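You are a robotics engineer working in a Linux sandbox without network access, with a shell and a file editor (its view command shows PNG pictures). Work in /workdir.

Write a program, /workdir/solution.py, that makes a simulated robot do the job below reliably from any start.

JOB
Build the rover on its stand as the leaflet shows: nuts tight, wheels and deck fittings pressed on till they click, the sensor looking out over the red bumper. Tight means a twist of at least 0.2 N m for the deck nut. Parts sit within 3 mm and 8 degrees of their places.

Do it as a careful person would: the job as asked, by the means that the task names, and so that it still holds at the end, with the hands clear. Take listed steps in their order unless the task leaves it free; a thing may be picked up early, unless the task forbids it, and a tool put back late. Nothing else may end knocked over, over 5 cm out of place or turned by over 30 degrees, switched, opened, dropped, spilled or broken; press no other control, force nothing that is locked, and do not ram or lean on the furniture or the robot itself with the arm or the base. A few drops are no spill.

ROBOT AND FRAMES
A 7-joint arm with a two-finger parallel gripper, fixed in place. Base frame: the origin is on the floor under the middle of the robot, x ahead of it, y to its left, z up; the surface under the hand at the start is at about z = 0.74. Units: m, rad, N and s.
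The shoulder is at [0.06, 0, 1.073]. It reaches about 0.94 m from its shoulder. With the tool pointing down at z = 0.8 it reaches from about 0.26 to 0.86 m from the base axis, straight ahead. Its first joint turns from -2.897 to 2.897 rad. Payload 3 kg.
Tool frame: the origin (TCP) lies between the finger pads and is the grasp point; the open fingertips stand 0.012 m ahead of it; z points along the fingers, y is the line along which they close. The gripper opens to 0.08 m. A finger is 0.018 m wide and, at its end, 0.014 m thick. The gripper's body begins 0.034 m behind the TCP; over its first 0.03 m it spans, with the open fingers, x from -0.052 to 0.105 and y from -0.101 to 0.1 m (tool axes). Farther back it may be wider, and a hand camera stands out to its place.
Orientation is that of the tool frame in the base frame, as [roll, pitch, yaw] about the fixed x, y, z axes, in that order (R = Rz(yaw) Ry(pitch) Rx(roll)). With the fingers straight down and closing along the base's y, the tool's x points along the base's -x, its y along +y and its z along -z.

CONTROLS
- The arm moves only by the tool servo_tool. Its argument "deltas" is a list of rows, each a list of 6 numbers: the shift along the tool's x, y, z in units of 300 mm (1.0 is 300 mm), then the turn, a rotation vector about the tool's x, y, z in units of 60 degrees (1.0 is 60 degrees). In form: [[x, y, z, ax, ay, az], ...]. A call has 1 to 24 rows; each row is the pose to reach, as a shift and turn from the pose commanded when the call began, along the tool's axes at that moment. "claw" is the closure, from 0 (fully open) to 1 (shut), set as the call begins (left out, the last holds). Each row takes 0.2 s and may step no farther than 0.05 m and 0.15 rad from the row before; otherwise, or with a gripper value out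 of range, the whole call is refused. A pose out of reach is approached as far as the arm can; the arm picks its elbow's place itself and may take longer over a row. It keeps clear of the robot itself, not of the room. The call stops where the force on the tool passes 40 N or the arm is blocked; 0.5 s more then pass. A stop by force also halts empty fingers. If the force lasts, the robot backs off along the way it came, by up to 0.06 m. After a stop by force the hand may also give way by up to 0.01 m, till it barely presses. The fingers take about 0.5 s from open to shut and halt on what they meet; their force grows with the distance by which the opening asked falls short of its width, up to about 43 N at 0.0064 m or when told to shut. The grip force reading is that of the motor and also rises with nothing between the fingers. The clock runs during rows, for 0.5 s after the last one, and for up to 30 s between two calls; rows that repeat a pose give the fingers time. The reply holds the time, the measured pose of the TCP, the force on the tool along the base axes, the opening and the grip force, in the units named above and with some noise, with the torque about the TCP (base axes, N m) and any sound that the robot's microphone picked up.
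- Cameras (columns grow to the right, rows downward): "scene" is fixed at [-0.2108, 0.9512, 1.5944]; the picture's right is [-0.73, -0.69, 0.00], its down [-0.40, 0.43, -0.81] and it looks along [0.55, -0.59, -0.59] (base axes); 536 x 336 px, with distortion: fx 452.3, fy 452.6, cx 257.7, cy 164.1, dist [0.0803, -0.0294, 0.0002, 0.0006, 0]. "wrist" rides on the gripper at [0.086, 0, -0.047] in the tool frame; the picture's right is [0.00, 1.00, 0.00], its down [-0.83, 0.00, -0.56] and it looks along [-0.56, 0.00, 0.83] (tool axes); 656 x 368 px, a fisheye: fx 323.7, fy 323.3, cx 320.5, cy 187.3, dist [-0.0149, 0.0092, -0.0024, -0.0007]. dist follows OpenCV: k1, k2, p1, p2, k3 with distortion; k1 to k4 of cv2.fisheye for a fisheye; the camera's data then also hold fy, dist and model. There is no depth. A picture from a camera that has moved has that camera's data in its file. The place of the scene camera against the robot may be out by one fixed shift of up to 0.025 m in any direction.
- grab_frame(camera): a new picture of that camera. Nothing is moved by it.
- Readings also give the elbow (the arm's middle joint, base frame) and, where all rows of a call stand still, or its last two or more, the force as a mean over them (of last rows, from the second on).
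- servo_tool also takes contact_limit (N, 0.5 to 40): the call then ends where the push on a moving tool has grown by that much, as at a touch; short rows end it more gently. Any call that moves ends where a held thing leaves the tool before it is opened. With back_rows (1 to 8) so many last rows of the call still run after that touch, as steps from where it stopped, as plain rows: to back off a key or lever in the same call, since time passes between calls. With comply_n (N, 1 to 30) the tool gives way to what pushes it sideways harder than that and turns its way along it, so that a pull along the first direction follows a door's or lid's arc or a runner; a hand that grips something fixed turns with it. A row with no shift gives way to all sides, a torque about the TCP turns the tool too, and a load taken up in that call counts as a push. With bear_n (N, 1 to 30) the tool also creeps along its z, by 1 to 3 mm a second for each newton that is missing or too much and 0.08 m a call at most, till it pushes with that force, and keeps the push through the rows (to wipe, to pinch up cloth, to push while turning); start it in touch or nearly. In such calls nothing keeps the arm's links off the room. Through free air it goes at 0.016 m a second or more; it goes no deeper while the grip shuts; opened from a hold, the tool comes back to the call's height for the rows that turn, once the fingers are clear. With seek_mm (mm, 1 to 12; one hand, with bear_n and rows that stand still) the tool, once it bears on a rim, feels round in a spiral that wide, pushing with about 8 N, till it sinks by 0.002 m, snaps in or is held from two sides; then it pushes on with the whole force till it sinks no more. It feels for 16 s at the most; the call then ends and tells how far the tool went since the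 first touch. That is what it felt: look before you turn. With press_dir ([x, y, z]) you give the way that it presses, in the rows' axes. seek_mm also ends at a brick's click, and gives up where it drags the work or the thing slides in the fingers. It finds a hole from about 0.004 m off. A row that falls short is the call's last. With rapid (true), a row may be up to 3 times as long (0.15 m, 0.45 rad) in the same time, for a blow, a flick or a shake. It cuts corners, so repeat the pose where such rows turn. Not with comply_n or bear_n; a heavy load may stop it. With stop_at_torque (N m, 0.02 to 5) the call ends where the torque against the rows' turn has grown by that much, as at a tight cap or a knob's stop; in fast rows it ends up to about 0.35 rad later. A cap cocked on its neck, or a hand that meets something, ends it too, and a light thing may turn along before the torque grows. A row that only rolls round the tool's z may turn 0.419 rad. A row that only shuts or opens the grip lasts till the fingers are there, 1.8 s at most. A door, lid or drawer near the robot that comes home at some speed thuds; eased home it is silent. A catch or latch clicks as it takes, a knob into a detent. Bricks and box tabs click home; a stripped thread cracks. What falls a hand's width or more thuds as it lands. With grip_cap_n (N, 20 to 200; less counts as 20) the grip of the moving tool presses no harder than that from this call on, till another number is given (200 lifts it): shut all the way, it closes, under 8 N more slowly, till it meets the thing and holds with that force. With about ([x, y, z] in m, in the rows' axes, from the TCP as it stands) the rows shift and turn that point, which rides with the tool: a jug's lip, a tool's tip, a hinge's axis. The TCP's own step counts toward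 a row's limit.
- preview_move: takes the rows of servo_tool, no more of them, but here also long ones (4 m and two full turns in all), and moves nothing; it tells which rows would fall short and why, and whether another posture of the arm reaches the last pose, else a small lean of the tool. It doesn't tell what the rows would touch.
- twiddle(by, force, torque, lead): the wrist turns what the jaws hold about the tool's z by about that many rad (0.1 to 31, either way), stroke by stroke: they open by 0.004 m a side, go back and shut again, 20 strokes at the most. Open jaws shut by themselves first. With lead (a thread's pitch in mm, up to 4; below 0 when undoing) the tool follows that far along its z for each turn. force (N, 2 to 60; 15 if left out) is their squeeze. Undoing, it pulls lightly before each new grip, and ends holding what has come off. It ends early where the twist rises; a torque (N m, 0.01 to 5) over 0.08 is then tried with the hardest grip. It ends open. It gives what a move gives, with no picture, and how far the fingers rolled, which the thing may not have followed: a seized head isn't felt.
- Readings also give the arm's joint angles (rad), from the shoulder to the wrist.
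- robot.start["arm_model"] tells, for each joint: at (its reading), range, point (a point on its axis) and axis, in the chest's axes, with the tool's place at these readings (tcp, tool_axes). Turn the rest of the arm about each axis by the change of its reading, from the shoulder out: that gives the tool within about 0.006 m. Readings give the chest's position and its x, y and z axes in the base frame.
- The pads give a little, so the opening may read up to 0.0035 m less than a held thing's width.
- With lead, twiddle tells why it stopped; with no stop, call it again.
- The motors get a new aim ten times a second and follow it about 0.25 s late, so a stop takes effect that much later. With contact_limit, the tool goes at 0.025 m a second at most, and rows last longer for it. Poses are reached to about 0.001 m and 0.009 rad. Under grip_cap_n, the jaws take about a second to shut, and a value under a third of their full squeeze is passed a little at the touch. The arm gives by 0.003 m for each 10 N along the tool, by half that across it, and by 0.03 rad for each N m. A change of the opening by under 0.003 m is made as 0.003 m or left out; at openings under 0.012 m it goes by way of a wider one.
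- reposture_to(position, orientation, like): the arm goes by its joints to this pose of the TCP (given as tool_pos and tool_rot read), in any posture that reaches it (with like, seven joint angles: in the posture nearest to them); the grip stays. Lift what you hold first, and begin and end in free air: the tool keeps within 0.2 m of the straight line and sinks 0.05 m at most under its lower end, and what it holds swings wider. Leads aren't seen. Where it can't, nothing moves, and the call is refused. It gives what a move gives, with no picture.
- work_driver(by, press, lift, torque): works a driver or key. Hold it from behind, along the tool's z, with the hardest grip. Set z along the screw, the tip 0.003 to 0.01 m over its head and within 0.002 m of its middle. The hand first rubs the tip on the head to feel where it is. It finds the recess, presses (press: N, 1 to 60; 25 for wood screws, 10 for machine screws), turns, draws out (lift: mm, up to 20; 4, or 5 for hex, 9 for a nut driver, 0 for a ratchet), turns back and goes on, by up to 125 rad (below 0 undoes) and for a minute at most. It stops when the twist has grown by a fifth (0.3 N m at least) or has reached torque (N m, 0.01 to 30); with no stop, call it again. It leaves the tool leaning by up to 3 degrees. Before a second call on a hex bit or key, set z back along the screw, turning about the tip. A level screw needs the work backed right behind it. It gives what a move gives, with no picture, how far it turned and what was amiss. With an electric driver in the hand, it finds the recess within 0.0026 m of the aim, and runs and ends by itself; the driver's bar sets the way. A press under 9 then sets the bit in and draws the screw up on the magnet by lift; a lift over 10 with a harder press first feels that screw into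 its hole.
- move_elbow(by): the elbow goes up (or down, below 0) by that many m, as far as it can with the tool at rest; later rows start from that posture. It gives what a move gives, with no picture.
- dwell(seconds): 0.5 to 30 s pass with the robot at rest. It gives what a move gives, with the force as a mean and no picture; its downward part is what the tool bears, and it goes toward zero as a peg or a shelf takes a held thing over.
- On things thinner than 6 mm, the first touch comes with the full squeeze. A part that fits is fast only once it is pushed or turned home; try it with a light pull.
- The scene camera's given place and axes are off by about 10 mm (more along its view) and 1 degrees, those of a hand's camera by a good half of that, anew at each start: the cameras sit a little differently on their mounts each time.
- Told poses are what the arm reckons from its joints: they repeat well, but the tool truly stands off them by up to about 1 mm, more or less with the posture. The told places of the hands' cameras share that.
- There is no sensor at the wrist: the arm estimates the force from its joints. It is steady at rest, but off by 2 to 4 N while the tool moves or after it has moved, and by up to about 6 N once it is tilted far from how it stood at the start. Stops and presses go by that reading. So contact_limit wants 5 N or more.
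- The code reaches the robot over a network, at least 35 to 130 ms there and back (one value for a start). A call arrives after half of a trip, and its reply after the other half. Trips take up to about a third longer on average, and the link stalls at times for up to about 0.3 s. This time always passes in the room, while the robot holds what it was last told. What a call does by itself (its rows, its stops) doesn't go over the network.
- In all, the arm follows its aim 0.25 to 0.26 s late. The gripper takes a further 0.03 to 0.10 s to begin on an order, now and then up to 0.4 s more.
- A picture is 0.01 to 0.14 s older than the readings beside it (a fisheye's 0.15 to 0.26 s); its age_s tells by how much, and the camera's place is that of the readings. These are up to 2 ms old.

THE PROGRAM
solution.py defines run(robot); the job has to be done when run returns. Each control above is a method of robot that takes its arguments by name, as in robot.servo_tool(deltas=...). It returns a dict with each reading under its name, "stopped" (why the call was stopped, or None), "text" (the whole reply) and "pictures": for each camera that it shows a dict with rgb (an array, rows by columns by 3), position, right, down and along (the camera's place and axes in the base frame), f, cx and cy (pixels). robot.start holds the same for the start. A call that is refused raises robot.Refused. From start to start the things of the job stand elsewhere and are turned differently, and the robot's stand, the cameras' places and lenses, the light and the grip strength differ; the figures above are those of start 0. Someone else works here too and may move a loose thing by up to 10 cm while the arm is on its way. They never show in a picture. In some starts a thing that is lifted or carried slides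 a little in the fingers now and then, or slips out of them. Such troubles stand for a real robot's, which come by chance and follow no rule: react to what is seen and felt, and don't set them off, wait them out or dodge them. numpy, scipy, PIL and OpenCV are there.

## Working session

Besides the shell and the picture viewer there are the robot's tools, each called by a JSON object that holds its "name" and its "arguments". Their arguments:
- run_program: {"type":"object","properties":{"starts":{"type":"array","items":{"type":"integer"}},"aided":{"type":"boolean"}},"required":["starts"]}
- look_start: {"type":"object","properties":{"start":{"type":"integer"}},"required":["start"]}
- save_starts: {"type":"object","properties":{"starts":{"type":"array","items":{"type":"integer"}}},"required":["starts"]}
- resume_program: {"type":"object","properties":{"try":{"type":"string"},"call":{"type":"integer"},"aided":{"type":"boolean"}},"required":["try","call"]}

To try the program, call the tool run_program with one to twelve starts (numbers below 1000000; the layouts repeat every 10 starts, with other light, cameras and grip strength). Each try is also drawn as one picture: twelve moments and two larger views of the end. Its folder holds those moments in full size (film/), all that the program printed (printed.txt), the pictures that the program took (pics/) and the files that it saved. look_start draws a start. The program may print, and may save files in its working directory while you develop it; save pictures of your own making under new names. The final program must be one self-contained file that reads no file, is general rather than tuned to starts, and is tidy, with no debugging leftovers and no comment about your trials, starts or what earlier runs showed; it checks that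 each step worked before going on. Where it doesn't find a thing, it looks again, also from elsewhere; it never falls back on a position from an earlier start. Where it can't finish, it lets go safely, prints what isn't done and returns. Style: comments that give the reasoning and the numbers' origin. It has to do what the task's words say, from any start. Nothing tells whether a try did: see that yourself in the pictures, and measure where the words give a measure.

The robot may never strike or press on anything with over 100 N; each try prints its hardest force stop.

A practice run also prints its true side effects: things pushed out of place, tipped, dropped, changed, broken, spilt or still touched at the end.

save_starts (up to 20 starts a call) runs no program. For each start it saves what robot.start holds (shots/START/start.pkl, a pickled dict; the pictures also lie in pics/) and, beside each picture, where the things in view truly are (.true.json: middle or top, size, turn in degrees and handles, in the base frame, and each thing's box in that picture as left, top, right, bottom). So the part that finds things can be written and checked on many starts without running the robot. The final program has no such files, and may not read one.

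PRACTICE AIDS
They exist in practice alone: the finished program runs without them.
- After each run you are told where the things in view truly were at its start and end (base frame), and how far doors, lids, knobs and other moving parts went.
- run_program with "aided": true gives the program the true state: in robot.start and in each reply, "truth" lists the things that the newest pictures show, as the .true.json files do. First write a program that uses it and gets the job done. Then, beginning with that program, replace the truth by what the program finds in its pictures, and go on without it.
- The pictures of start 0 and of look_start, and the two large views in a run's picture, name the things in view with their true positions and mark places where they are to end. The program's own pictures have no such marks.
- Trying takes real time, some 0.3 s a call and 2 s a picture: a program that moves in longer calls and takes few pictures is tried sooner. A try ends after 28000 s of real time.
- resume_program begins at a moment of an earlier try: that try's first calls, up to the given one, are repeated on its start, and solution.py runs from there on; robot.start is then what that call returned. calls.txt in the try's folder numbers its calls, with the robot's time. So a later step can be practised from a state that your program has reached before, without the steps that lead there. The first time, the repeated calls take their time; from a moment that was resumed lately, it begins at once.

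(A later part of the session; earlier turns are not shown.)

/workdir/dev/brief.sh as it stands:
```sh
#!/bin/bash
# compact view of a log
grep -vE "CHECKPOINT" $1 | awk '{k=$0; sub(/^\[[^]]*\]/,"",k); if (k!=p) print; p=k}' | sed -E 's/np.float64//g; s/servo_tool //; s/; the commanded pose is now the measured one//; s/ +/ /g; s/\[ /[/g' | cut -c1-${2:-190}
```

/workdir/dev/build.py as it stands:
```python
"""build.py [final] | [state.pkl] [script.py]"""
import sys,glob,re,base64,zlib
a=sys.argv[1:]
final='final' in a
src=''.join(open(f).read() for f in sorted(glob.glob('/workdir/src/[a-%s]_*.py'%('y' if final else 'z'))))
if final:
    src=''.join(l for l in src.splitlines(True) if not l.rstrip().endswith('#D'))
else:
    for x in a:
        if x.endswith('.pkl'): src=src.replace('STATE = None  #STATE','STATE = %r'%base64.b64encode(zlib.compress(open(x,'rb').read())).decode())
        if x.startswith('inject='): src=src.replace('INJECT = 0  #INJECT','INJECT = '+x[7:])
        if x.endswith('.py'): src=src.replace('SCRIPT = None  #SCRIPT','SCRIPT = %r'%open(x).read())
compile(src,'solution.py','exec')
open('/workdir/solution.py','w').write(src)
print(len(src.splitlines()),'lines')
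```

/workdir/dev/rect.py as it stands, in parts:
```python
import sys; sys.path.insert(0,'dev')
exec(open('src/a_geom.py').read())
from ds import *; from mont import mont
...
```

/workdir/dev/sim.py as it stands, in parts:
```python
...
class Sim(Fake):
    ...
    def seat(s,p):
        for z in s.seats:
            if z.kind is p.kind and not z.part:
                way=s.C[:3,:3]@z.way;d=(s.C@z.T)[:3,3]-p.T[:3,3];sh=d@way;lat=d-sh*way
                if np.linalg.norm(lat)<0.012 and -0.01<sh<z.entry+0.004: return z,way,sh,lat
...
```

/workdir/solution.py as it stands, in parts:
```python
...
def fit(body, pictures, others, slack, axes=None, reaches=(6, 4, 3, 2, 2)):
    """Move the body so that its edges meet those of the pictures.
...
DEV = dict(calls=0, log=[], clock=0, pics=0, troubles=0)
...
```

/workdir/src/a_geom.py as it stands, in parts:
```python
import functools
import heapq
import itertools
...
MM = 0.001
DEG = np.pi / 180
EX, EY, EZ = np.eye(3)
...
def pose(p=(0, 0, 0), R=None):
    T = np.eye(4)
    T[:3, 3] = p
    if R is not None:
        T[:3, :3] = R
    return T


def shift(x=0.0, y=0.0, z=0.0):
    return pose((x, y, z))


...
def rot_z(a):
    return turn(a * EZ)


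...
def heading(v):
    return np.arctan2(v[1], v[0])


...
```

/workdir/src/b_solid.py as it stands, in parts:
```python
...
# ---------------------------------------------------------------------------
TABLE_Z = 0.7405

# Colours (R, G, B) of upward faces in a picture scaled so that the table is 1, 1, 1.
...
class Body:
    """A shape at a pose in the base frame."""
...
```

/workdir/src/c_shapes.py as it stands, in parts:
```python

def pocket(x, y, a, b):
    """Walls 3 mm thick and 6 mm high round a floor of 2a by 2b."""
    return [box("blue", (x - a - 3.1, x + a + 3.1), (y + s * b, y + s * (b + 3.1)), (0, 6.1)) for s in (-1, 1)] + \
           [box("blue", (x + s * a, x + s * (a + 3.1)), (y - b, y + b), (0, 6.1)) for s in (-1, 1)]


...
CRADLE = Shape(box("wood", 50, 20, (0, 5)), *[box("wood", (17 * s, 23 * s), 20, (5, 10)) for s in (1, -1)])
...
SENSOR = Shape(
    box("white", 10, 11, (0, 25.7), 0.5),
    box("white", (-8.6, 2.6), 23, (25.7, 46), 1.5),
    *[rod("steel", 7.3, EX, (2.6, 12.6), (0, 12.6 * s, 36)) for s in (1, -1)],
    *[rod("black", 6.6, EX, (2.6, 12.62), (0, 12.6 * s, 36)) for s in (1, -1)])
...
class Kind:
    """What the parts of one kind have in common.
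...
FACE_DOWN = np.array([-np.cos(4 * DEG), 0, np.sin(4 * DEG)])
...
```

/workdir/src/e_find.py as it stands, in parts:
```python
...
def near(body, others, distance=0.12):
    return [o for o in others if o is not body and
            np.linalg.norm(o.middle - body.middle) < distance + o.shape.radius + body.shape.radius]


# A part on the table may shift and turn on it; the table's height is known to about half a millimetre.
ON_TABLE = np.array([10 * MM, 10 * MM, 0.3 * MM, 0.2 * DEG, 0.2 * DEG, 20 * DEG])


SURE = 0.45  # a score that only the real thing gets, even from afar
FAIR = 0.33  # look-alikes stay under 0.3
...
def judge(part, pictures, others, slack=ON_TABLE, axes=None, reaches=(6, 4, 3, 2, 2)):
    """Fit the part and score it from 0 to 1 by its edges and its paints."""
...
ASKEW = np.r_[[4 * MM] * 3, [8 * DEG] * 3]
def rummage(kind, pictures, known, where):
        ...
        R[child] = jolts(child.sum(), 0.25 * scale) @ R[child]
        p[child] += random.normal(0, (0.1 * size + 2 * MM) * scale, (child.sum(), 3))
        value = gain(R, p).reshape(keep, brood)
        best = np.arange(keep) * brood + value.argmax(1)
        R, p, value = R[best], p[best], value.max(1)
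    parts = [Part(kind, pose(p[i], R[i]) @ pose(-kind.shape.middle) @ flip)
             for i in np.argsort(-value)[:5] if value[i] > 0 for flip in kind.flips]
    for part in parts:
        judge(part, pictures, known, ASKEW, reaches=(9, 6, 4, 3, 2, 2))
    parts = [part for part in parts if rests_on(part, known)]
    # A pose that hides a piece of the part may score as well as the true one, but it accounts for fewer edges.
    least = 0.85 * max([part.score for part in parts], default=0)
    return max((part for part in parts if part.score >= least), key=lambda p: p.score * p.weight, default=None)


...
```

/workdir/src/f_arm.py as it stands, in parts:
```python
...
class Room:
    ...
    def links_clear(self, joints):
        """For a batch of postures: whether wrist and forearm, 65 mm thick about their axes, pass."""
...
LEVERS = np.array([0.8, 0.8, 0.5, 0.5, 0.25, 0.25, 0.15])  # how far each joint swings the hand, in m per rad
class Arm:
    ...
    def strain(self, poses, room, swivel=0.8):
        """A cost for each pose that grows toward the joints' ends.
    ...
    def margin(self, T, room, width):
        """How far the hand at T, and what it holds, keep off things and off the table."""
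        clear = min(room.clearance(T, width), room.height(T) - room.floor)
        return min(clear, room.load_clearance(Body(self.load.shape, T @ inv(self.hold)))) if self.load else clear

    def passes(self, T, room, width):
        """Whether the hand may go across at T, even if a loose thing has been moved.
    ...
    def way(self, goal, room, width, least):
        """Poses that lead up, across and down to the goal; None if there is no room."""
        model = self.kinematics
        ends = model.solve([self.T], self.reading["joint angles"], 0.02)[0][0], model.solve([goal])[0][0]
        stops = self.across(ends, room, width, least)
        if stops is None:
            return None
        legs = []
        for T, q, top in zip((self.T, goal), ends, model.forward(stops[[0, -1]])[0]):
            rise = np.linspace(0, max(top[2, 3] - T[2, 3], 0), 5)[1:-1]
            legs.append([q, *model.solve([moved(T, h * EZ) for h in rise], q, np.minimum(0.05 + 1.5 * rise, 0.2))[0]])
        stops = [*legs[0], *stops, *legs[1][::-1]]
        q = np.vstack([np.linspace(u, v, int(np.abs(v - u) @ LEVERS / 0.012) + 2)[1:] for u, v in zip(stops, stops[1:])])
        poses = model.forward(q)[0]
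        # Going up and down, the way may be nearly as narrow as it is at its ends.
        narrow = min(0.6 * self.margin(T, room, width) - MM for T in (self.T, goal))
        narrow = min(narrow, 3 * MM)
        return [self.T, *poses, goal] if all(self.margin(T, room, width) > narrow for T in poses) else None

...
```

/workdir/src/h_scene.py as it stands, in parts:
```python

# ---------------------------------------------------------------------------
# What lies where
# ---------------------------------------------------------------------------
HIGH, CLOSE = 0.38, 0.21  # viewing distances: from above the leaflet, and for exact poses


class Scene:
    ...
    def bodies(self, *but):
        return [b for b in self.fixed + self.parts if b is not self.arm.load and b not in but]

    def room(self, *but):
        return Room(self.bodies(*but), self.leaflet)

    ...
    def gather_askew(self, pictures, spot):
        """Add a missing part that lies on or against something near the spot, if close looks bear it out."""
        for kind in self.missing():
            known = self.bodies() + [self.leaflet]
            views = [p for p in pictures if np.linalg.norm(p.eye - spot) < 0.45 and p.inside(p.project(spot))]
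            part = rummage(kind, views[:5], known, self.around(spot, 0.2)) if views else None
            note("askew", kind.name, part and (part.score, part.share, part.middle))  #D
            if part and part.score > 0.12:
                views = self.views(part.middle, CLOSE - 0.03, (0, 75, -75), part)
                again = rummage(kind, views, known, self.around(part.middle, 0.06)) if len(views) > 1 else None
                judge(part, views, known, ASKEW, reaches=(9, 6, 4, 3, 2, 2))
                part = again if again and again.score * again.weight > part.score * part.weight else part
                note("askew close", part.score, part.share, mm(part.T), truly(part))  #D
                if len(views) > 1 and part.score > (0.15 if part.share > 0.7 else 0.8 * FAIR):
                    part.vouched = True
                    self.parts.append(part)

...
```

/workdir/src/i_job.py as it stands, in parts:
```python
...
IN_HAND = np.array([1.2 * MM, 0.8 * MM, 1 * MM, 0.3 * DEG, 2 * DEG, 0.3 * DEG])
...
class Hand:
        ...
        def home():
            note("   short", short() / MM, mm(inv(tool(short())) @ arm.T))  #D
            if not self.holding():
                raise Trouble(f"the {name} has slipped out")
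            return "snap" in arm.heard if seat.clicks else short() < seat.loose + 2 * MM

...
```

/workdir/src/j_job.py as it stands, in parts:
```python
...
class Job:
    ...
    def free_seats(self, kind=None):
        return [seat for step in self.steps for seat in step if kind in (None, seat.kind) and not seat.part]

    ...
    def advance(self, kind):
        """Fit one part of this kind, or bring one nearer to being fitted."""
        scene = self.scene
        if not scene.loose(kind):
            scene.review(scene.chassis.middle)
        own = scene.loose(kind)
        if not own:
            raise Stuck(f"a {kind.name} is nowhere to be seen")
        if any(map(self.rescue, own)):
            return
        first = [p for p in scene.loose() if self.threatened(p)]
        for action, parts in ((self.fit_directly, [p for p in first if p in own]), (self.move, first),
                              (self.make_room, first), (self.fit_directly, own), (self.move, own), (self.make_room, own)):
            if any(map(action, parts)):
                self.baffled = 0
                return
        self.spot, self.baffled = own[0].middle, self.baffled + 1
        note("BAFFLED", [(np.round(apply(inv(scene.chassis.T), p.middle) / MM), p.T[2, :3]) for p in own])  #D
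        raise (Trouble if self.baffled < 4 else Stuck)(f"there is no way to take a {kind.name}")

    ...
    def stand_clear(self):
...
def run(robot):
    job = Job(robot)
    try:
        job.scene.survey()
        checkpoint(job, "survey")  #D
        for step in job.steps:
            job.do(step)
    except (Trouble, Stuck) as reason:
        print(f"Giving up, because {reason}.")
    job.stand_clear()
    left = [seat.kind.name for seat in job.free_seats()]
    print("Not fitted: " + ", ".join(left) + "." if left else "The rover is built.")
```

```bash
cd /workdir; dev/brief.sh runs/020_start114/log.txt 220 | grep -vE "gather|close |rover" | head -170
```

```text
[238 t0 c2] FIT wheel [0.6499 0.2745 0.7732] cost 0.7158
[242 t842 c3] gripped wheel 0.055 0.056 [-0.75 0.9 0.23] [-0.32 0.04 0.11] [-1. 0.2 -1.2] lean 0.0428
[243 t844 c3] ## MODE press
[247 t852 c4] short 4.4919 [0. -0.08 -0.29] [0.38 0.15 0.05]
[256 t868 c5] TROUBLE the wheel does not sit on its seat
[263 t881 c17] askew wheel None
[277 t928 c30] askew wheel ((0.4830482418196395), (0.8176421317294611), array([0.4979, 0.4409, 0.8034]))
[284 t950 c38] FIT wheel [0.7261 0.3393 0.7733] cost 0.7097
[289 t970 c38] gripped wheel 0.055 0.056 [0.63 -0.44 -0.04] [0.02 -0.02 0.33] [0.3 -0.4 -0.4] lean 0.0898
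[290 t972 c38] ## MODE rescue
[296 t982 c39] TROUBLE test slip
[307 t1001 c47] FIT wheel [0.4311 0.3588 0.7686] cost 2.8643
[311 t1019 c47] gripped wheel 0.055 0.056 [0.07 0.43 0.48] [-0.28 -0.04 0.11] [0.2 -0.3 -0.1] lean 20.1253
[312 t1022 c47] ## MODE None
[316 t1028 c48] deltas=9 contact_limit=10 F [1.6, -2.3, -1.3] M [0.07, -0.02, 0.01] w 0.055 ['heard: snap', 'stopped in row 9: TOUCH']
[316 t1028 c48] short -2.0625 [0.06 0.56 0.16] [-0.16 0.17 0.12]
[321 t1037 c48] FIT wheel [0.1313 0.6978 0.7735] cost 0.6373
[325 t1046 c49] gripped wheel 0.055 0.056 [0.27 -0.29 -0.23] [-0.21 -0.02 0.34] [-0.7 -0.1 -1. ] lean 0.149
[326 t1048 c49] ## MODE None
[330 t1056 c50] deltas=10 contact_limit=10 F [-8.7, 5.4, -0.6] M [0.21, 0.14, 0.27] w 0.055 ['heard: snap']
[330 t1056 c50] short -2.1839 [-0. 0.77 -0.43] [-0.09 -0.39 -0.12]
[336 t1065 c50] FIT wheel [0.0361 0.6668 0.7734] cost 0.647
[340 t1075 c50] gripped wheel 0.055 0.056 [-0.88 0.64 -0.13] [-0.02 0.18 -0.05] [-0.7 -0.5 -1.1] lean 0.0621
[341 t1076 c50] ## MODE None
[345 t1086 c51] deltas=10 contact_limit=10 F [-1.2, 1.8, 0.0] M [-0.01, 0.14, 0.0] w 0.055 ['heard: snap', 'stopped in row 10: TOUCH']
[345 t1086 c51] short -0.3668 [-0. 0.42 0.27] [-0.02 -0.48 0.08]
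[350 t1094 c52] FIT wheel [0.498 0.4405 0.8034] cost 4.1465
[354 t1104 c52] gripped wheel 0.0554 0.056 [0.06 -0.74 0.65] [-0.08 -0.13 -0.12] [-0.7 -1.2 -0.5] lean 19.9769
[355 t1106 c52] ## MODE None
[359 t1114 c54] deltas=9 contact_limit=10 F [0.0, -3.5, -1.4] M [0.16, -0.1, -0.07] w 0.0554 ['stopped in row 9: TOUCH']
[359 t1114 c54] short 5.0398 [-0.04 0.48 -0.38] [0.2 0.07 -0.13]
[360 t1117 c54] deltas=3 bear_n=25 press_dir=[-0.994 -0.002 0.111] seek_mm=6 F [0.4, -4.0, -1.3] M [0.13, -0.16, 0.15] w 0.0554 ['the tool went since the first touch: [-0.0064, 0.0054, -0.0002]', 'heard: snap', 'stopped 
[360 t1117 c54] short -3.8003 [0.01 1. 0.06] [0.21 1.94 -0.23]
[365 t1125 c54] FIT control unit [0.5752 0.0244 0.7515] cost 1.5023
[367 t1129 c54] confirm control unit [0.63] 0.7719 [0.02 0.18 0.21] [-0.05 0.03 0.23] truth beacon light off [-5.9 -80.4 3.7] yaw -115.0 tilt 90
[369 t1134 c54] gripped control unit 0.0557 0.056 [0.15 0.24 0.52] [-0.1 0.37 0.01] [-1.1 -0.5 0.1] lean 0.0759
[370 t1136 c54] ## MODE rescue
[377 t1150 c56] TROUBLE test slip
[387 t1165 c60] askew control unit ((0.4441294388227439), (0.8280697446221186), array([0.4067, 0.4501, 0.8339]))
[393 t1182 c65] RESCUE control unit 1.8153
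[397 t1197 c66] deltas=20 contact_limit=20 F [-1.3, -0.1, 0.2] M [-0.02, -0.18, 0.06] w 0.0 ['stopped in row 19: TOUCH']
[398 t1199 c66] deltas=9 contact_limit=38 F [-7.0, -9.9, 35.4] M [-0.03, 0.4, 0.08] w 0.0 ['heard: snap']
[399 t1200 c66] pressed 0.1323 heard: snap
[401 t1202 c68] MOVE beacon [0.5813 0.1069 0.7483] cost 0.7261 to [0.6133 0.1579 0.7483] [0. 1. 0.]
[403 t1208 c68] confirm beacon [0.83] 0.9681 [-0.03 -0.03 0.06] [-0.02 2.76 0. ] truth beacon light off [0.7 1.6 0.3] yaw -115.0 tilt 90
[405 t1213 c68] gripped beacon 0.015 0.016 [-0.67 0.99 -0.13] [0.32 0.27 -0.33] [-1. -0.4 0.2] lean 0.0187
[409 t1220 c68] deltas=7 contact_limit=7 F [-0.5, -1.2, 1.0] M [0.06, 0.05, 0.17] w 0.015 ['stopped in row 6: TOUCH']
[409 t1220 c68] put beacon [0.94 -0.53 -0.19] [-0.02 0.1 0.09]
[413 t1224 c70] MOVE beacon [0.6133 0.1461 0.7483] cost 5.5474 to [0.5275 0.2083 0.7405] [0. 0. 1.]
[415 t1228 c70] confirm beacon [0.68] 0.965 [4.14 -0.02 -1.91] [-0.02 -0.45 -0. ] truth beacon light off [0.4 3. 0.3] yaw 0.0 tilt 90
[417 t1233 c70] gripped beacon 0.015 0.016 [0.76 -0.36 -0.07] [0.19 0.2 -0.03] [0.9 0.1 -0.3] lean 34.9802
[421 t1243 c70] deltas=7 contact_limit=7 F [-0.7, -2.0, 2.9] M [0.53, -0.24, -0.06] w 0.015 ['stopped in row 7: TOUCH']
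[421 t1243 c70] put beacon [-0.06 0.61 -2.76] [0.08 0.05 0.12]
[425 t1247 c71] FIT beacon [0.5275 0.2083 0.7524] cost 0.5009
[427 t1250 c72] confirm beacon [0.84] 0.9588 [-0.59 1.4 -0.02] [0.02 -0. 9.19] truth beacon light off [0.6 0.8 0.4] yaw 32.0 tilt 0
[429 t1256 c72] gripped beacon 0.0154 0.016 [-0.46 -0.87 0.68] [0.08 -0.21 -0.21] [-1.7 -0.5 -1. ] lean 0.0223
[430 t1258 c72] ## MODE press
[432 t1262 c73] in hand beacon 0.9871 0.9871 -0.2482 0.0154 truth beacon light off [-1. -0.4 0.3] yaw 94.0 tilt 0
[434 t1266 c73] deltas=5 contact_limit=10 F [-2.9, -3.4, 1.6] M [-0.1, -0.04, 0.24] w 0.0154 ['stopped in row 5: TOUCH']
[434 t1266 c73] short 8.2361 [0.12 0.6 -0. ] [-0.09 -0.02 0.07]
[435 t1268 c73] TROUBLE the beacon did not find its seat
[440 t1278 c75] deltas=4 contact_limit=7 F [-0.5, -1.0, 0.0] M [0.0, -0.13, 0.2] w 0.0154 ['stopped in row 3: TOUCH']
[440 t1278 c75] put beacon [-0.01 0.75 -0.5 ] [0.34 -0.15 -0.06]
[449 t1292 c76] confirm sensor [0.74] 0.9046 [0.17 0.11 0.08] [0.07 0.02 -0.02] truth beacon light off [-121. 32.2 -1.2] yaw 32.0 tilt 0
[449 t1292 c77] FIT beacon [0.5285 0.2095 0.7525] cost 0.5103
[451 t1298 c77] confirm beacon [0.83] 0.9656 [-0.24 -0.17 -0.01] [0.01 0. -5.59] truth beacon light off [0.2 1.4 0.5] yaw 32.0 tilt 0
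[453 t1303 c77] gripped beacon 0.015 0.016 [-0.4 -0.42 -0.43] [0. -0.39 -0.17] [-0.6 0.3 -0.9] lean 0.0909
[454 t1305 c77] ## MODE rescue
[456 t1309 c78] in hand beacon 0.9125 0.9125 -0.1727 0.015 truth beacon light off [-0.7 0.3 -0.4] yaw 93.0 tilt 0
[458 t1313 c78] deltas=5 contact_limit=10 F [0.2, 0.4, 0.3] M [0.03, 0.13, 0.23] w 0.015 ['stopped in row 5: TOUCH']
[460 t1315 c78] TROUBLE test slip
[470 t1332 c82] askew beacon ((0.839771041828977), (0.9108032460177088), array([0.39 , 0.3673, 0.8294]))
[476 t1348 c91] MOVE beacon [0.3899 0.3672 0.8292] cost 4.4754 to [0.5102 0.273 0.7483] [0.9659 0.2588 0. ]
[479 t1364 c92] confirm beacon [0.79] 0.8917 [-0.01 -0. -0.06] [-0.12 -0.06 -0. ] truth beacon light off [-0.1 1.2 1.1] yaw 156.0 tilt 90
[481 t1369 c92] gripped beacon 0.023 0.024 [-0.14 -1.05 -0.76] [0.13 -0.12 0.21] [-0.8 -0.1 -0.3] lean 5.1024
[485 t1378 c93] deltas=7 contact_limit=7 F [-0.4, -0.3, 1.1] M [0.0, -0.04, 0.08] w 0.0234 ['stopped in row 6: TOUCH']
[485 t1378 c93] put beacon [-0.22 -0.19 0.18] [0.02 0.22 -0.1 ]
[489 t1383 c94] MOVE beacon [0.5255 0.1114 0.7483] cost 4.9638 to [0.5499 0.1458 0.7405] [0. 0. 1.]
[491 t1386 c94] confirm beacon [0.54] 0.9853 [-0.15 -0. -2.28] [-0.01 -1.55 -0. ] truth beacon light off [-1.8 1.6 0.3] yaw -18.0 tilt 90
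[493 t1392 c94] gripped beacon 0.0147 0.016 [0.48 -0.05 -0.22] [-0.02 0.09 0.02] [-1.2 -1.2 0.9] lean 34.9878
[497 t1402 c95] deltas=7 contact_limit=7 F [-1.6, -1.2, 3.8] M [0.58, -0.33, 0.01] w 0.0147 ['stopped in row 7: TOUCH']
[497 t1402 c95] put beacon [0.71 -0.05 -2.29] [-0.03 -0.05 -0.13]
[501 t1406 c95] FIT beacon [0.5499 0.1458 0.7524] cost 0.5001
[503 t1410 c96] confirm beacon [0.88] 0.9729 [0.03 1.14 -0.02] [0.02 -0. 5.63] truth beacon light off [0.5 0.8 0.4] yaw 63.0 tilt 0
[505 t1415 c96] gripped beacon 0.015 0.016 [0.2 -0.43 0.38] [-0.21 0.02 0.09] [-0.3 -0.4 0.8] lean 0.0238
[506 t1417 c96] ## MODE None
[508 t1422 c97] in hand beacon 0.9881 0.9881 0.055 0.015 truth beacon light off [-1.2 -0.4 -0.2] yaw 139.0 tilt 0
[510 t1426 c97] deltas=9 contact_limit=10 F [-1.5, 0.4, 0.1] M [0.04, -0.26, 0.18] w 0.015 ['stopped in row 6: TOUCH']
[510 t1426 c97] short 8.6284 [-0.35 -0.3 -0. ] [0.21 -0.14 -0.02]
[511 t1430 c97] deltas=3 bear_n=25 press_dir=[0.002 0.004 1. ] seek_mm=6 F [-1.0, -1.0, 0.9] M [0.07, -0.07, 0.27] w 0.015 ['the tool went since the first touch: [-0.0002, -0.0001, -0.0083]', 'heard: snap', 'stopped in r
[511 t1430 c97] short -1.0716 [-0.08 0.55 -0. ] [-1.18 0.61 -0.01]
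[514 t1434 c98] MOVE beacon [0.5161 0.2832 0.7483] cost 5.2048 to [0.5156 0.2836 0.7405] [0. 0. 1.]
[516 t1439 c99] confirm beacon [0.3] 0.9617 [0.65 -2.44 -0.23] [-1.46 -0.38 -0. ] truth beacon light off [-0.9 0.1 0.3] yaw 149.0 tilt 90
[518 t1445 c99] gripped beacon 0.0147 0.016 [-0.05 -0.05 0.15] [-0.03 -0.02 -0. ] [-0.8 -0.9 1.1] lean 34.9907
[523 t1460 c100] deltas=7 contact_limit=7 F [0.1, -2.5, 1.6] M [0.17, -0.17, -0.29] w 0.0147 ['stopped in row 7: TOUCH']
[523 t1460 c100] put beacon [-0.26 -0.48 -0.45] [-0.21 -0.04 0.01]
[527 t1465 c103] FIT beacon [0.5156 0.2836 0.7524] cost 0.5001
[529 t1472 c103] confirm beacon [0.82] 0.9513 [-1.57 0.14 -0.02] [0.02 0.01 7.86] truth beacon light off [-0. 1. 0.4] yaw -132.0 tilt 0
[531 t1477 c103] gripped beacon 0.015 0.016 [-0.26 -0.38 -0.12] [-0.03 -0.09 0.02] [-0.3 -0.4 -0.1] lean 0.0223
[532 t1479 c103] ## MODE None
[534 t1484 c106] in hand beacon 0.9902 0.9902 0.1078 0.015 truth beacon light off [-1.5 0.2 -0.3] yaw -101.0 tilt 0
[536 t1488 c106] deltas=9 contact_limit=10 F [-1.4, -1.0, 4.2] M [-0.06, 0.01, 0.28] w 0.015 ['stopped in row 7: TOUCH']
[536 t1488 c106] short 6.6309 [0.42 -0.22 -0. ] [0.21 -0.08 0.29]
[537 t1492 c106] deltas=3 bear_n=25 press_dir=[0.003 0.004 1. ] seek_mm=4 F [-2.8, -2.3, 2.9] M [0.09, -0.12, 0.19] w 0.015 ['the tool went since the first touch: [-0.0005, 0.0003, -0.0062]', 'heard: snap', 'stopped in r
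[537 t1492 c106] short -0.1691 [-0.05 0.37 0. ] [0.32 -0.14 0.12]
[540 t1496 c106] MOVE sensor [0.4073 0.2403 0.7509] cost 2.6942 to [0.4425 0.2491 0.7405] [0. 0. 1.]
[544 t1506 c107] gripped sensor 0.0454 0.046 [-0.31 0.6 0.41] [-0.05 0.17 0.1 ] [-1.9 -1.5 0.1] lean 45.0344
[549 t1518 c107] deltas=7 contact_limit=7 F [-0.2, -0.6, 2.6] M [-0.04, -0.19, -0.21] w 0.0454 ['stopped in row 6: TOUCH']
[549 t1518 c107] put sensor [-0.03 -0.54 0.69] [0.07 -0.16 -0.02]
[553 t1522 c108] FIT sensor [0.4413 0.2497 0.7635] cost 0.632
[557 t1531 c109] gripped sensor 0.0454 0.046 [0.23 -0.07 0.44] [-0.37 0.14 0.1 ] [0.3 -0.9 0.5] lean 0.0297
[558 t1533 c109] ## MODE press
[560 t1538 c111] in hand sensor 0.808 0.808 0.2398 0.0454 truth beacon light off [-0.6 38.3 -45.2] yaw -101.0 tilt 0
[562 t1542 c111] deltas=5 contact_limit=10 F [-0.5, 1.0, 0.9] M [-0.08, -0.05, 0.13] w 0.0454 ['stopped in row 5: TOUCH']
[562 t1542 c111] short 8.7912 [-0.07 0.1 -0. ] [-0.02 0.2 -0.15]
[563 t1543 c111] TROUBLE the sensor did not find its seat
[568 t1554 c113] deltas=4 contact_limit=7 F [-0.3, -0.5, 0.6] M [0.02, 0.0, 0.32] w 0.0454 ['stopped in row 4: TOUCH']
[568 t1554 c113] put sensor [-0.27 0.03 -0. ] [-0.06 -0. -0.29]
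[577 t1569 c114] FIT sensor [0.4408 0.2502 0.7636] cost 0.6723
[582 t1582 c115] gripped sensor 0.0454 0.046 [0.12 0.09 -0.03] [-0.12 0.08 0.1 ] [-0.5 -1. 0.5] lean 0.3756
[583 t1584 c115] ## MODE None
[585 t1589 c117] in hand sensor 0.7642 0.7642 0.0189 0.0454 truth beacon light off [-0. 37.7 -45.6] yaw -101.0 tilt 0
[587 t1593 c117] deltas=9 contact_limit=10 F [-0.6, -0.5, 0.4] M [0.04, -0.06, 0.24] w 0.0454 ['stopped in row 6: TOUCH']
[587 t1593 c117] short 8.6114 [0.09 -0.11 0. ] [-0.38 -0.28 -0.21]
[588 t1598 c117] deltas=3 bear_n=25 press_dir=[0.004 -0.007 1. ] seek_mm=6 F [-3.2, -1.7, 2.7] M [0.01, -0.32, 0.16] w 0.0454 ['the tool went since the first touch: [0.0002, -0.0019, -0.0082]', 'heard: snap', 'stopped in
[588 t1598 c117] short 0.3114 [-1.2 1.43 -0. ] [-0.72 0.64 -0.32]
[594 t1609 c117] end; pictures 75
```

```bash
cd /workdir; dev/brief.sh runs/020_start114/log.txt 240 | sed -n 1,50p | grep -vE "gather|close "; export OMP_NUM_THREADS=1; ls runs/020_start114/p02[4-9]*.pkl | xargs -n1 basename | tr '\n' ' '
```

```text
[238 t0 c2] FIT wheel [0.6499 0.2745 0.7732] cost 0.7158
[240 t837 c3] confirm wheel [0.5, 0.4] 0.7011 [-0.13 0.02 0.03] [0.04 0.4 -0. ] truth rover wheel off [0.8 0.4 0.2] yaw 40.0 tilt 90
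[242 t842 c3] gripped wheel 0.055 0.056 [-0.75 0.9 0.23] [-0.32 0.04 0.11] [-1. 0.2 -1.2] lean 0.0428
[243 t844 c3] ## MODE press
[245 t848 c4] in hand wheel 0.555 0.6988 1.8078 0.055 truth rover wheel off [0.5 -0.2 -0.9] yaw 45.0 tilt 90
[245 t848 c4] rover 0.7812 6.0 [0. 0.06 -0. ] [-0. 0. 0.15] truth rover deck off [-0. 0.6 0.5] yaw -46.0 tilt 0
[247 t852 c4] short 4.4919 [0. -0.08 -0.29] [0.38 0.15 0.05]
[250 t854 c4] seated wheel 0.1407 187.5309 [-0.22 0.08 4.36] [-0.01 0.14 0. ] truth rover wheel off [-1.8 3.1 2.5] yaw 109.0 tilt 104
[256 t868 c5] seated wheel 0.1912 219.7531 [0.4 0.29 4.59] [0.44 0.46 -0. ] truth rover wheel off [-1.8 3.1 2.5] yaw 109.0 tilt 104
[256 t868 c5] TROUBLE the wheel does not sit on its seat
[263 t881 c6] rover 0.8872 679.0156 [-0.52 -0.95 0. ] [0. 0. 0.81] truth rover deck off [-0.3 1.6 0.5] yaw -45.0 tilt 0
[263 t881 c17] askew wheel None
[277 t928 c30] askew wheel ((0.4830482418196395), (0.8176421317294611), array([0.4979, 0.4409, 0.8034]))
[284 t950 c38] FIT wheel [0.7261 0.3393 0.7733] cost 0.7097
[287 t964 c38] confirm wheel [0.5, 0.41] 0.7164 [-1.46 -0.1 -0.18] [0.09 0.26 -0. ] truth rover wheel off [-0.1 0.5 0.2] yaw 40.0 tilt 90
[289 t970 c38] gripped wheel 0.055 0.056 [0.63 -0.44 -0.04] [0.02 -0.02 0.33] [0.3 -0.4 -0.4] lean 0.0898
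[290 t972 c38] ## MODE rescue
[292 t976 c39] in hand wheel 0.5744 0.6493 1.31 0.055 truth rover wheel off [-0.6 0.6 -1. ] yaw 45.0 tilt 90
[292 t976 c39] rover 0.0 0 [0. 0. 0.] [-0. -0. 0.] truth rover deck off [-0.3 1.6 0.5] yaw -45.0 tilt 0
[296 t982 c39] TROUBLE test slip
[307 t1001 c40] rover 0.8682 621.619 [0.14 -0.02 0. ] [0. 0. -0.11] truth rover deck off [0.6 1.5 0.5] yaw -45.0 tilt 0
[307 t1001 c40] confirm sensor [0.72] 0.867 [0.25 -0.4 0.22] [-0.06 -0. 0.01] truth rover wheel off [-24.1 -117.9 -17. ] yaw -149.0 tilt 90
[307 t1001 c40] confirm wheel [0.58, 0.5] 0.9155 [-0.18 0.22 0.43] [-0.28 -0.16 0.08] truth rover wheel off [1. 1.5 0.4] yaw 111.0 tilt 104
[307 t1001 c47] FIT wheel [0.4311 0.3588 0.7686] cost 2.8643
[309 t1013 c47] confirm wheel [0.53, 0.4] 0.664 [0.15 -0.49 -1.33] [0.13 -0.06 0. ] truth rover wheel off [-0.5 2. 0.1] yaw -149.0 tilt 90
[311 t1019 c47] gripped wheel 0.055 0.056 [0.07 0.43 0.48] [-0.28 -0.04 0.11] [0.2 -0.3 -0.1] lean 20.1253
[312 t1022 c47] ## MODE None
[314 t1023 c48] in hand wheel 0.6531 0.6531 0.1071 0.055 truth rover wheel off [-1.6 0.5 -0.8] yaw -136.0 tilt 90
[314 t1023 c48] rover 0.3734 7.1388 [0. 0.01 -0. ] [-0. 0. -0.01] truth rover deck off [0.6 1.5 0.5] yaw -45.0 tilt 0
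[316 t1028 c48] deltas=9 contact_limit=10 F [1.6, -2.3, -1.3] M [0.07, -0.02, 0.01] w 0.055 ['heard: snap', 'stopped in row 9: TOUCH']
[316 t1028 c48] short -2.0625 [0.06 0.56 0.16] [-0.16 0.17 0.12]
[320 t1035 c48] rover 0.9329 261.6969 [-0.02 -0.06 -0. ] [0. 0. 0.06] truth rover deck off [-0.4 1.5 0.5] yaw -45.0 tilt 0
[321 t1037 c48] FIT wheel [0.1313 0.6978 0.7735] cost 0.6373
[323 t1040 c49] confirm wheel [0.55, 0.43] 0.7708 [0.15 -0.29 -0.03] [-0.15 0.42 0. ] truth rover wheel off [0.2 0.7 0.2] yaw 18.0 tilt 90
[325 t1046 c49] gripped wheel 0.055 0.056 [0.27 -0.29 -0.23] [-0.21 -0.02 0.34] [-0.7 -0.1 -1. ] lean 0.149
[326 t1048 c49] ## MODE None
[328 t1052 c50] in hand wheel 0.8137 0.8249 1.1081 0.055 truth rover wheel off [-0.8 0. -1.1] yaw 45.0 tilt 90
[328 t1052 c50] rover 0.7868 59.6311 [0.48 -0.14 0. ] [-0. -0. 0.03] truth rover deck off [-0.8 1.3 0.5] yaw -45.0 tilt 0
[330 t1056 c50] deltas=10 contact_limit=10 F [-8.7, 5.4, -0.6] M [0.21, 0.14, 0.27] w 0.055 ['heard: snap']
[330 t1056 c50] short -2.1839 [-0. 0.77 -0.43] [-0.09 -0.39 -0.12]
[335 t1063 c50] rover 0.9336 242.3593 [-0.69 1.51 -0. ] [0. 0. 0.76] truth rover deck off [-0.2 1.6 0.5] yaw -45.0 tilt 0
[336 t1065 c50] FIT wheel [0.0361 0.6668 0.7734] cost 0.647
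[338 t1069 c50] confirm wheel [0.57, 0.47] 0.7955 [-1.14 -0.01 0.31] [-0.06 -0.01 -0. ] truth rover wheel off [0.1 1.5 0.4] yaw 18.0 tilt 90
[340 t1075 c50] gripped wheel 0.055 0.056 [-0.88 0.64 -0.13] [-0.02 0.18 -0.05] [-0.7 -0.5 -1.1] lean 0.0621
p0240.pkl p0245.pkl p0250.pkl p0252.pkl p0254.pkl p0256.pkl p0259.pkl p0261.pkl p0263.pkl p0265.pkl p0267.pkl p0269.pkl p0272.pkl p0275.pkl p0277.pkl p0279.pkl p0281.pkl p0284.pkl p0287.pkl p0292.pkl 
```

```bash
cd /workdir; cp -r src src_bak5; python3 dev/build.py final; python3 - <<'EOF'
import ast,re,collections
src=open('solution.py').read(); t=ast.parse(src)
names=collections.Counter(re.findall(r'[A-Za-z_]\w*',re.sub(r'#.*','',src)))
for n in ast.walk(t):
    if isinstance(n,(ast.FunctionDef,ast.ClassDef)) and names[n.name]<2: print('unused def',n.name)
    if isinstance(n,ast.Name) and isinstance(n.ctx,ast.Store) and names[n.id]<2: print('unused',n.id,n.lineno)
    if isinstance(n,ast.Attribute) and isinstance(n.ctx,ast.Store) and names[n.attr]<2: print('unused attr',n.attr,n.lineno)
for f in ast.walk(t):
    if isinstance(f,ast.FunctionDef):
        st={n.id for n in ast.walk(f) if isinstance(n,ast.Name) and isinstance(n.ctx,ast.Store)}|{a.arg for a in f.args.args}
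        ld={n.id for n in ast.walk(f) if isinstance(n,ast.Name) and isinstance(n.ctx,ast.Load)}
        u=st-ld-{'_','self'}
        if u: print(f.name,u)
L=src.splitlines()
print(sum(len(l)>120 for l in L))
for i,l in enumerate(L):
    if len(l)>120: print(i+1,len(l),l)
print(re.findall(r'.*(?:note\(|DEV|checkpoint|#D).*',src))
EOF
```

```text
2177 lines
unused def run
15
419 121     Kind("sensor", 1, SENSOR, "white", [FACE_DOWN, EZ, EX, -EZ], 1, [((-2, 0, 36), EY, 46), ((0, 0, 12), EY, 22)], 1, 4),
1233 121         """Postures from above one end to above the other, with the TCP no lower than `least` nor higher than need be."""
1253 127             blocked[new] = [not (clear and self.passes(T, room, width)) for T, clear in zip(reached, room.links_clear(joints))]
1271 121         q = np.vstack([np.linspace(u, v, int(np.abs(v - u) @ LEVERS / 0.012) + 2)[1:] for u, v in zip(stops, stops[1:])])
1281 126         for least in (0, 0.92, 0.98, 1.08):  # the arm places its elbow itself, so it may fall short where the model would not
1394 123                     cost = rank + (off + more) / (8 * MM) + 3 * steep + 6 * abs(y[2]) + (3 + abs(skew) / 20 if skew else 0)
1418 124         strain[good] = np.maximum(strain[good], self.arm.strain(tools[good] @ shift(z=-self.hover), self.room, self.swivel))
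1479 124                 for item in [b for b in batch if b[2]] + [(c + s, i, 1) for (c, i), s in zip(fresh, strains) if s < np.inf]:
1640 122         """Look at the blue patches of the first pictures, then all over the table.  Returns the picture that shows it."""
1680 125             self.fixed.append(Body(CRADLE, pose(np.r_[wheel.T[:2, 3], TABLE_Z]) @ rot_z(heading(wheel.T[:, 2]) + np.pi / 2)))
1742 122         best = max(rivals, key=lambda p: judge(p, pictures, others, reaches=(9, 6, 4, 3, 2, 2)) + 0.07 * (p is rivals[0]))
1788 124             result = fit(seen, pictures, near(part, self.bodies()), np.r_[[0.7 * MM] * 3, [1 * DEG] * 3], reaches=(3, 2, 2))
1872 122             trials.append((fit(seen, [picture], others, IN_HAND, arm.T, (4, 3, 2, 2))[0], (part.middle - seen.middle)[2]))
1910 123             """Past the rim, no shorter than a slide between the pads explains, and within the rover's play of the axis."""
2118 122                               (self.make_room, first), (self.fit_directly, own), (self.move, own), (self.make_room, own)):
[]
```

```bash
cd /workdir; python3 - <<'EOF'
def sub(fn,pairs):
    s=open('src/'+fn).read()
    for a,b in pairs:
        assert s.count(a)==1,(fn,a,s.count(a))
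        s=s.replace(a,b)
    open('src/'+fn,'w').write(s)
sub('a_geom.py',[('import functools\n','''"""Builds the rover on its stand in the leaflet's order: power pack, motors, spacers, deck, nuts, wheels,
control unit, beacons, sensor.

Every thing is modelled by a few solids, whose edges are fitted to the wrist camera's pictures.  A survey finds
the chassis, the leaflet and the parts.  Each part is then looked at again from close by, taken, if need be turned
over by way of the table, and put on its seat.  A click, the depth reached, a picture or the twist tells whether
it is home.  After any trouble the place is looked over, and the work goes on from what is there.
"""
import functools
''')])
sub('b_solid.py',[('TABLE_Z = 0.7405\n','TABLE_Z = 0.7405  # the task\'s "about 0.74", as the fingertips find it\n')])
sub('c_shapes.py',[('''def pocket(x, y, a, b):''','''# ---------------------------------------------------------------------------
# The things of the job, in mm, as measured in close pictures.  The chassis'
# frame lies on its plate, with x toward the red bumper.
# ---------------------------------------------------------------------------
def pocket(x, y, a, b):'''),
('''    Kind("sensor", 1, SENSOR, "white", [FACE_DOWN, EZ, EX, -EZ], 1, [((-2, 0, 36), EY, 46), ((0, 0, 12), EY, 22)], 1, 4),''',
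'''    Kind("sensor", 1, SENSOR, "white", [FACE_DOWN, EZ, EX, -EZ], 1,
         [((-2, 0, 36), EY, 46), ((0, 0, 12), EY, 22)], 1, 4),''')])
sub('f_arm.py',[
('''"""Postures from above one end to above the other, with the TCP no lower than `least` nor higher than need be."""''',
 '''"""Postures from above one end to above the other: no lower than `least`, nor higher than need be."""'''),
('''            blocked[new] = [not (clear and self.passes(T, room, width)) for T, clear in zip(reached, room.links_clear(joints))]''',
'''            blocked[new] = [not (clear and self.passes(T, room, width))
                            for T, clear in zip(reached, room.links_clear(joints))]'''),
('''        q = np.vstack([np.linspace(u, v, int(np.abs(v - u) @ LEVERS / 0.012) + 2)[1:] for u, v in zip(stops, stops[1:])])''',
'''        q = np.vstack([np.linspace(u, v, int(np.abs(v - u) @ LEVERS / 0.012) + 2)[1:]
                       for u, v in zip(stops, stops[1:])])'''),
('''        for least in (0, 0.92, 0.98, 1.08):  # the arm places its elbow itself, so it may fall short where the model would not
''','''        # The arm places its elbow itself, so it may fall short where the model would not; a higher way helps then.
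        for least in (0, 0.92, 0.98, 1.08):
'''),
('''        narrow = min(0.6 * self.margin(T, room, width) - MM for T in (self.T, goal))
        narrow = min(narrow, 3 * MM)
''','''        narrow = min(3 * MM, *(0.6 * self.margin(T, room, width) - MM for T in (self.T, goal)))
''')])
sub('g_plan.py',[
('''                    cost = rank + (off + more) / (8 * MM) + 3 * steep + 6 * abs(y[2]) + (3 + abs(skew) / 20 if skew else 0)
''','''                    cost = rank + (off + more) / (8 * MM) + 3 * steep + 6 * abs(y[2]) + 3 * bool(skew) + abs(skew) / 20
'''),
('''        strain[good] = np.maximum(strain[good], self.arm.strain(tools[good] @ shift(z=-self.hover), self.room, self.swivel))
''','''        hovers = tools[good] @ shift(z=-self.hover)
        strain[good] = np.maximum(strain[good], self.arm.strain(hovers, self.room, self.swivel))
'''),
('''                for item in [b for b in batch if b[2]] + [(c + s, i, 1) for (c, i), s in zip(fresh, strains) if s < np.inf]:
''','''                reached = [(cost + strain, i, 1) for (cost, i), strain in zip(fresh, strains) if strain < np.inf]
                for item in [b for b in batch if b[2]] + reached:
''')])
sub('h_scene.py',[
('''"""Look at the blue patches of the first pictures, then all over the table.  Returns the picture that shows it."""''',
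 '''"""Look at the blue patches of the first pictures, then all over the table.  Returns a picture of it."""'''),
('''            self.fixed.append(Body(CRADLE, pose(np.r_[wheel.T[:2, 3], TABLE_Z]) @ rot_z(heading(wheel.T[:, 2]) + np.pi / 2)))
''','''            under = shift(*wheel.T[:2, 3], TABLE_Z) @ rot_z(heading(wheel.T[:, 2]) + np.pi / 2)
            self.fixed.append(Body(CRADLE, under))
'''),
('''        best = max(rivals, key=lambda p: judge(p, pictures, others, reaches=(9, 6, 4, 3, 2, 2)) + 0.07 * (p is rivals[0]))
''','''        best = max(rivals, key=lambda p: judge(p, pictures, others, reaches=WIDE) + 0.07 * (p is rivals[0]))
'''),
('''judge(part, views, known, ASKEW, reaches=(9, 6, 4, 3, 2, 2))''','''judge(part, views, known, ASKEW, reaches=WIDE)'''),
('''            result = fit(seen, pictures, near(part, self.bodies()), np.r_[[0.7 * MM] * 3, [1 * DEG] * 3], reaches=(3, 2, 2))
''','''            result = fit(seen, pictures, near(part, self.bodies()), ON_SEAT, reaches=(3, 2, 2))
'''),
('''HIGH, CLOSE = 0.38, 0.21  # viewing distances: from above the leaflet, and for exact poses
''','''HIGH, CLOSE = 0.38, 0.21  # viewing distances: from above the leaflet, and for exact poses
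ON_SEAT = np.r_[[0.7 * MM] * 3, [1 * DEG] * 3]  # the play of a part on its seat
''')])
sub('e_find.py',[('''judge(part, pictures, known, ASKEW, reaches=(9, 6, 4, 3, 2, 2))''','''judge(part, pictures, known, ASKEW, reaches=WIDE)'''),
('''20 * DEG])


SURE''','''20 * DEG])
WIDE = 9, 6, 4, 3, 2, 2  # reaches (px) for a fit that may start some 5 mm off
SURE''')])
sub('i_job.py',[
('''            trials.append((fit(seen, [picture], others, IN_HAND, arm.T, (4, 3, 2, 2))[0], (part.middle - seen.middle)[2]))
''','''            share, _ = fit(seen, [picture], others, IN_HAND, arm.T, (4, 3, 2, 2))
            trials.append((share, (part.middle - seen.middle)[2]))
'''),
('''"""Past the rim, no shorter than a slide between the pads explains, and within the rover's play of the axis."""''',
 '''"""Past the rim, no shorter than a slide in the pads explains, and on the axis but for the rover's play."""''')])
sub('j_job.py',[
('''        for action, parts in ((self.fit_directly, [p for p in first if p in own]), (self.move, first),
                              (self.make_room, first), (self.fit_directly, own), (self.move, own), (self.make_room, own)):
''','''        for action, parts in ((self.fit_directly, [p for p in first if p in own]),
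                              (self.move, first), (self.make_room, first),
                              (self.fit_directly, own), (self.move, own), (self.make_room, own)):
'''),
('''    except (Trouble, Stuck) as reason:
        print(f"Giving up, because {reason}.")
    job.stand_clear()
    left = [seat.kind.name for seat in job.free_seats()]
    print("Not fitted: " + ", ".join(left) + "." if left else "The rover is built.")''',
'''    except (Trouble, Stuck, np.linalg.LinAlgError) as reason:
        print(f"Giving up, because {reason}.")
    left = [seat.kind.name for seat in job.free_seats()]
    print("Not fitted: " + ", ".join(left) + "." if left else "The rover is built.")
    job.stand_clear()''')])
EOF
grep -rn "TABLE_Z\b.*=" dev/*.py | head -3; grep -rn "0.7405\|table height\|touch" dev/*.py | head; python3 dev/build.py final; awk 'length>120{print FILENAME": "FNR": "length}' solution.py; sed -n 1,20p solution.py; tail -32 solution.py
```

```text
dev/dry.py:5:def cradles(parts): return [Body(CRADLE,pose([*p.T[:2,3],TABLE_Z])@rot_z(heading(p.T[:,2])+np.pi/2)) for p in parts if p.kind.name=='wheel']
dev/t12.py:8:    fixed=[Body(CHASSIS,C),Body(STAND,C)]+[Body(HALF,pose([*p.T[:2,3],TABLE_Z])@rot_z(heading(p.T[:,2])+np.pi/2)) for p in parts if p.kind.name=='wheel']
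dev/e2.py:9:    def touch(R,name,z0):
dev/e2.py:17:        touch(down(-0.7)@rv([0,-np.radians(d),0]),'y%d'%d,0.765+max(0,0.115*np.sin(np.radians(d))-0.034*np.cos(np.radians(d))))
dev/e2.py:19:        touch(down(-0.7)@rv([np.radians(d),0,0]),'x%d'%d,0.765+max(0,0.115*np.sin(np.radians(d))-0.034*np.cos(np.radians(d))))
dev/e2.py:21:        touch(down(-0.7)@rv([0,-np.radians(d),0]),'y%d'%d,0.77 if d>-50 else 0.82)
dev/e3.py:16:    def touch(T,name,z0):
dev/e3.py:22:    touch(B(-0.56),'y0',0.77)
dev/e3.py:24:        touch(moved(B(-0.56),[0.1,-0.08,0])@rot_y(-d*DEG),'ylow%d'%d,0.805)
dev/e3.py:26:        touch(B(-0.56)@rot_x(d*DEG),'x%d'%d,0.765+max(0,0.115*np.sin(np.radians(d))-0.034*np.cos(np.radians(d))))
dev/e3.py:28:        touch(moved(B(1.0),[-0.05,0.12,0])@rot_y(d*DEG),'yhigh%d'%d,0.775 if d<50 else 0.81)
dev/sim.py:79:                        if sh<(z.loose if inn else z.entry-0.0005): return s.reply('heard: snap'*int(z.clicks and inn),'touch')
2197 lines
"""Builds the rover on its stand in the leaflet's order: power pack, motors, spacers, deck, nuts, wheels,
control unit, beacons, sensor.

Every thing is modelled by a few solids, whose edges are fitted to the wrist camera's pictures.  A survey finds
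the chassis, the leaflet and the parts.  Each part is then looked at again from close by, taken, if need be turned
over by way of the table, and put on its seat.  A click, the depth reached, a picture or the twist tells whether
it is home.  After any trouble the place is looked over, and the work goes on from what is there.
"""
import functools
import heapq
import itertools
import time

import cv2
import numpy as np
from scipy.spatial.transform import Rotation

# ---------------------------------------------------------------------------
# Poses are 4 x 4 matrices.  Lengths are metres, except in the shape tables.
# ---------------------------------------------------------------------------
                    spot = self.empty_hand()
                    self.scene.review(spot if self.spot is None else self.spot)
                troubled, self.spot = False, None
                self.advance(step[0].kind)
            except (Trouble, np.linalg.LinAlgError) as trouble:
                print(f"Trying again, because {trouble}.")
                troubled = True
        if not all(seat.part for seat in step):
            raise Stuck(f"a {step[0].kind.name} could not be fitted")

    def stand_clear(self):
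        arm, scene = self.arm, self.scene
        try:
            self.empty_hand()
        except Trouble:  # then set it down right here
            arm.line(moved(arm.T, (TABLE_Z - arm.T[2, 3]) * EZ), 0.005, contact_limit=TOUCH)
            self.hand.release(2 * RELEASE)
        if not (scene.chassis and scene.look(scene.chassis.middle, 0.3)):
            arm.line(moved(arm.T, HOVER * EZ))


def run(robot):
    job = Job(robot)
    try:
        job.scene.survey()
        for step in job.steps:
            job.do(step)
    except (Trouble, Stuck, np.linalg.LinAlgError) as reason:
        print(f"Giving up, because {reason}.")
    left = [seat.kind.name for seat in job.free_seats()]
    print("Not fitted: " + ", ".join(left) + "." if left else "The rover is built.")
    job.stand_clear()
```

```bash
cd /workdir; export OMP_NUM_THREADS=1; (timeout 500 python3 dev/dry.py 0 3 > v/d1.txt 2>&1 &) ; timeout 500 python3 dev/dry.py 6 9 > v/d2.txt 2>&1; sleep 20; tail -n 4 v/d1.txt v/d2.txt | cut -c1-200; grep -ciE "traceback|error" v/d1.txt v/d2.txt; python3 dev/build.py final
```

```text
==> v/d1.txt <==
    MOVE beacon at [111. 314.] r0.59 lean 0 op+16 w16 cost 0.9 -> [ 57. 266.] lean 0 t1.4 z [33, 33] [43]
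    MOVE beacon at [ 60. 255.] r0.62 lean 35 op+7 w16 cost 6.6 -> [ 15. 225.] lean 55 t3.6 z [32, 38, 36, 34, 34, 35, 29, 33] [45]
    MOVE sensor at [-63. 132.] r0.72 lean 45 op+16 w46 cost 3.1 -> [ -0. 166.] lean 41 t6.4 z [31, 36, 34, 42, 53, 51, 48, 46, 45, 30, 30, 31, 30] [49]
done 3 bad 0 takes 28 simt 362 cpu 51 maxtravelcpu 2.1 carry rows 402 z pct [ 33.  47.  94. 126. 128.]

==> v/d2.txt <==
    MOVE beacon at [-49. 340.] r0.79 lean 0 op+16 w16 cost 0.9 -> [ 82. 172.] lean 0 t3.4 z [33, 33, 33, 33, 33, 33, 33] [45]
    MOVE beacon at [ 90. 180.] r0.60 lean 35 op+16 w16 cost 7.5 -> [135. 150.] lean 55 t4.4 z [33, 41, 52, 64, 63, 62, 61, 48, 30, 33] [47]
    MOVE sensor at [ -15. -195.] r0.69 lean 45 op+16 w46 cost 2.9 -> [  74. -180.] lean 41 t4.2 z [31, 34, 41, 36, 33, 30, 29, 30, 31] [50]
done 9 bad 0 takes 29 simt 368 cpu 52 maxtravelcpu 3.0 carry rows 384 z pct [ 33.  49.  89. 126. 127.]
v/d1.txt:0
v/d2.txt:0
2197 lines
```

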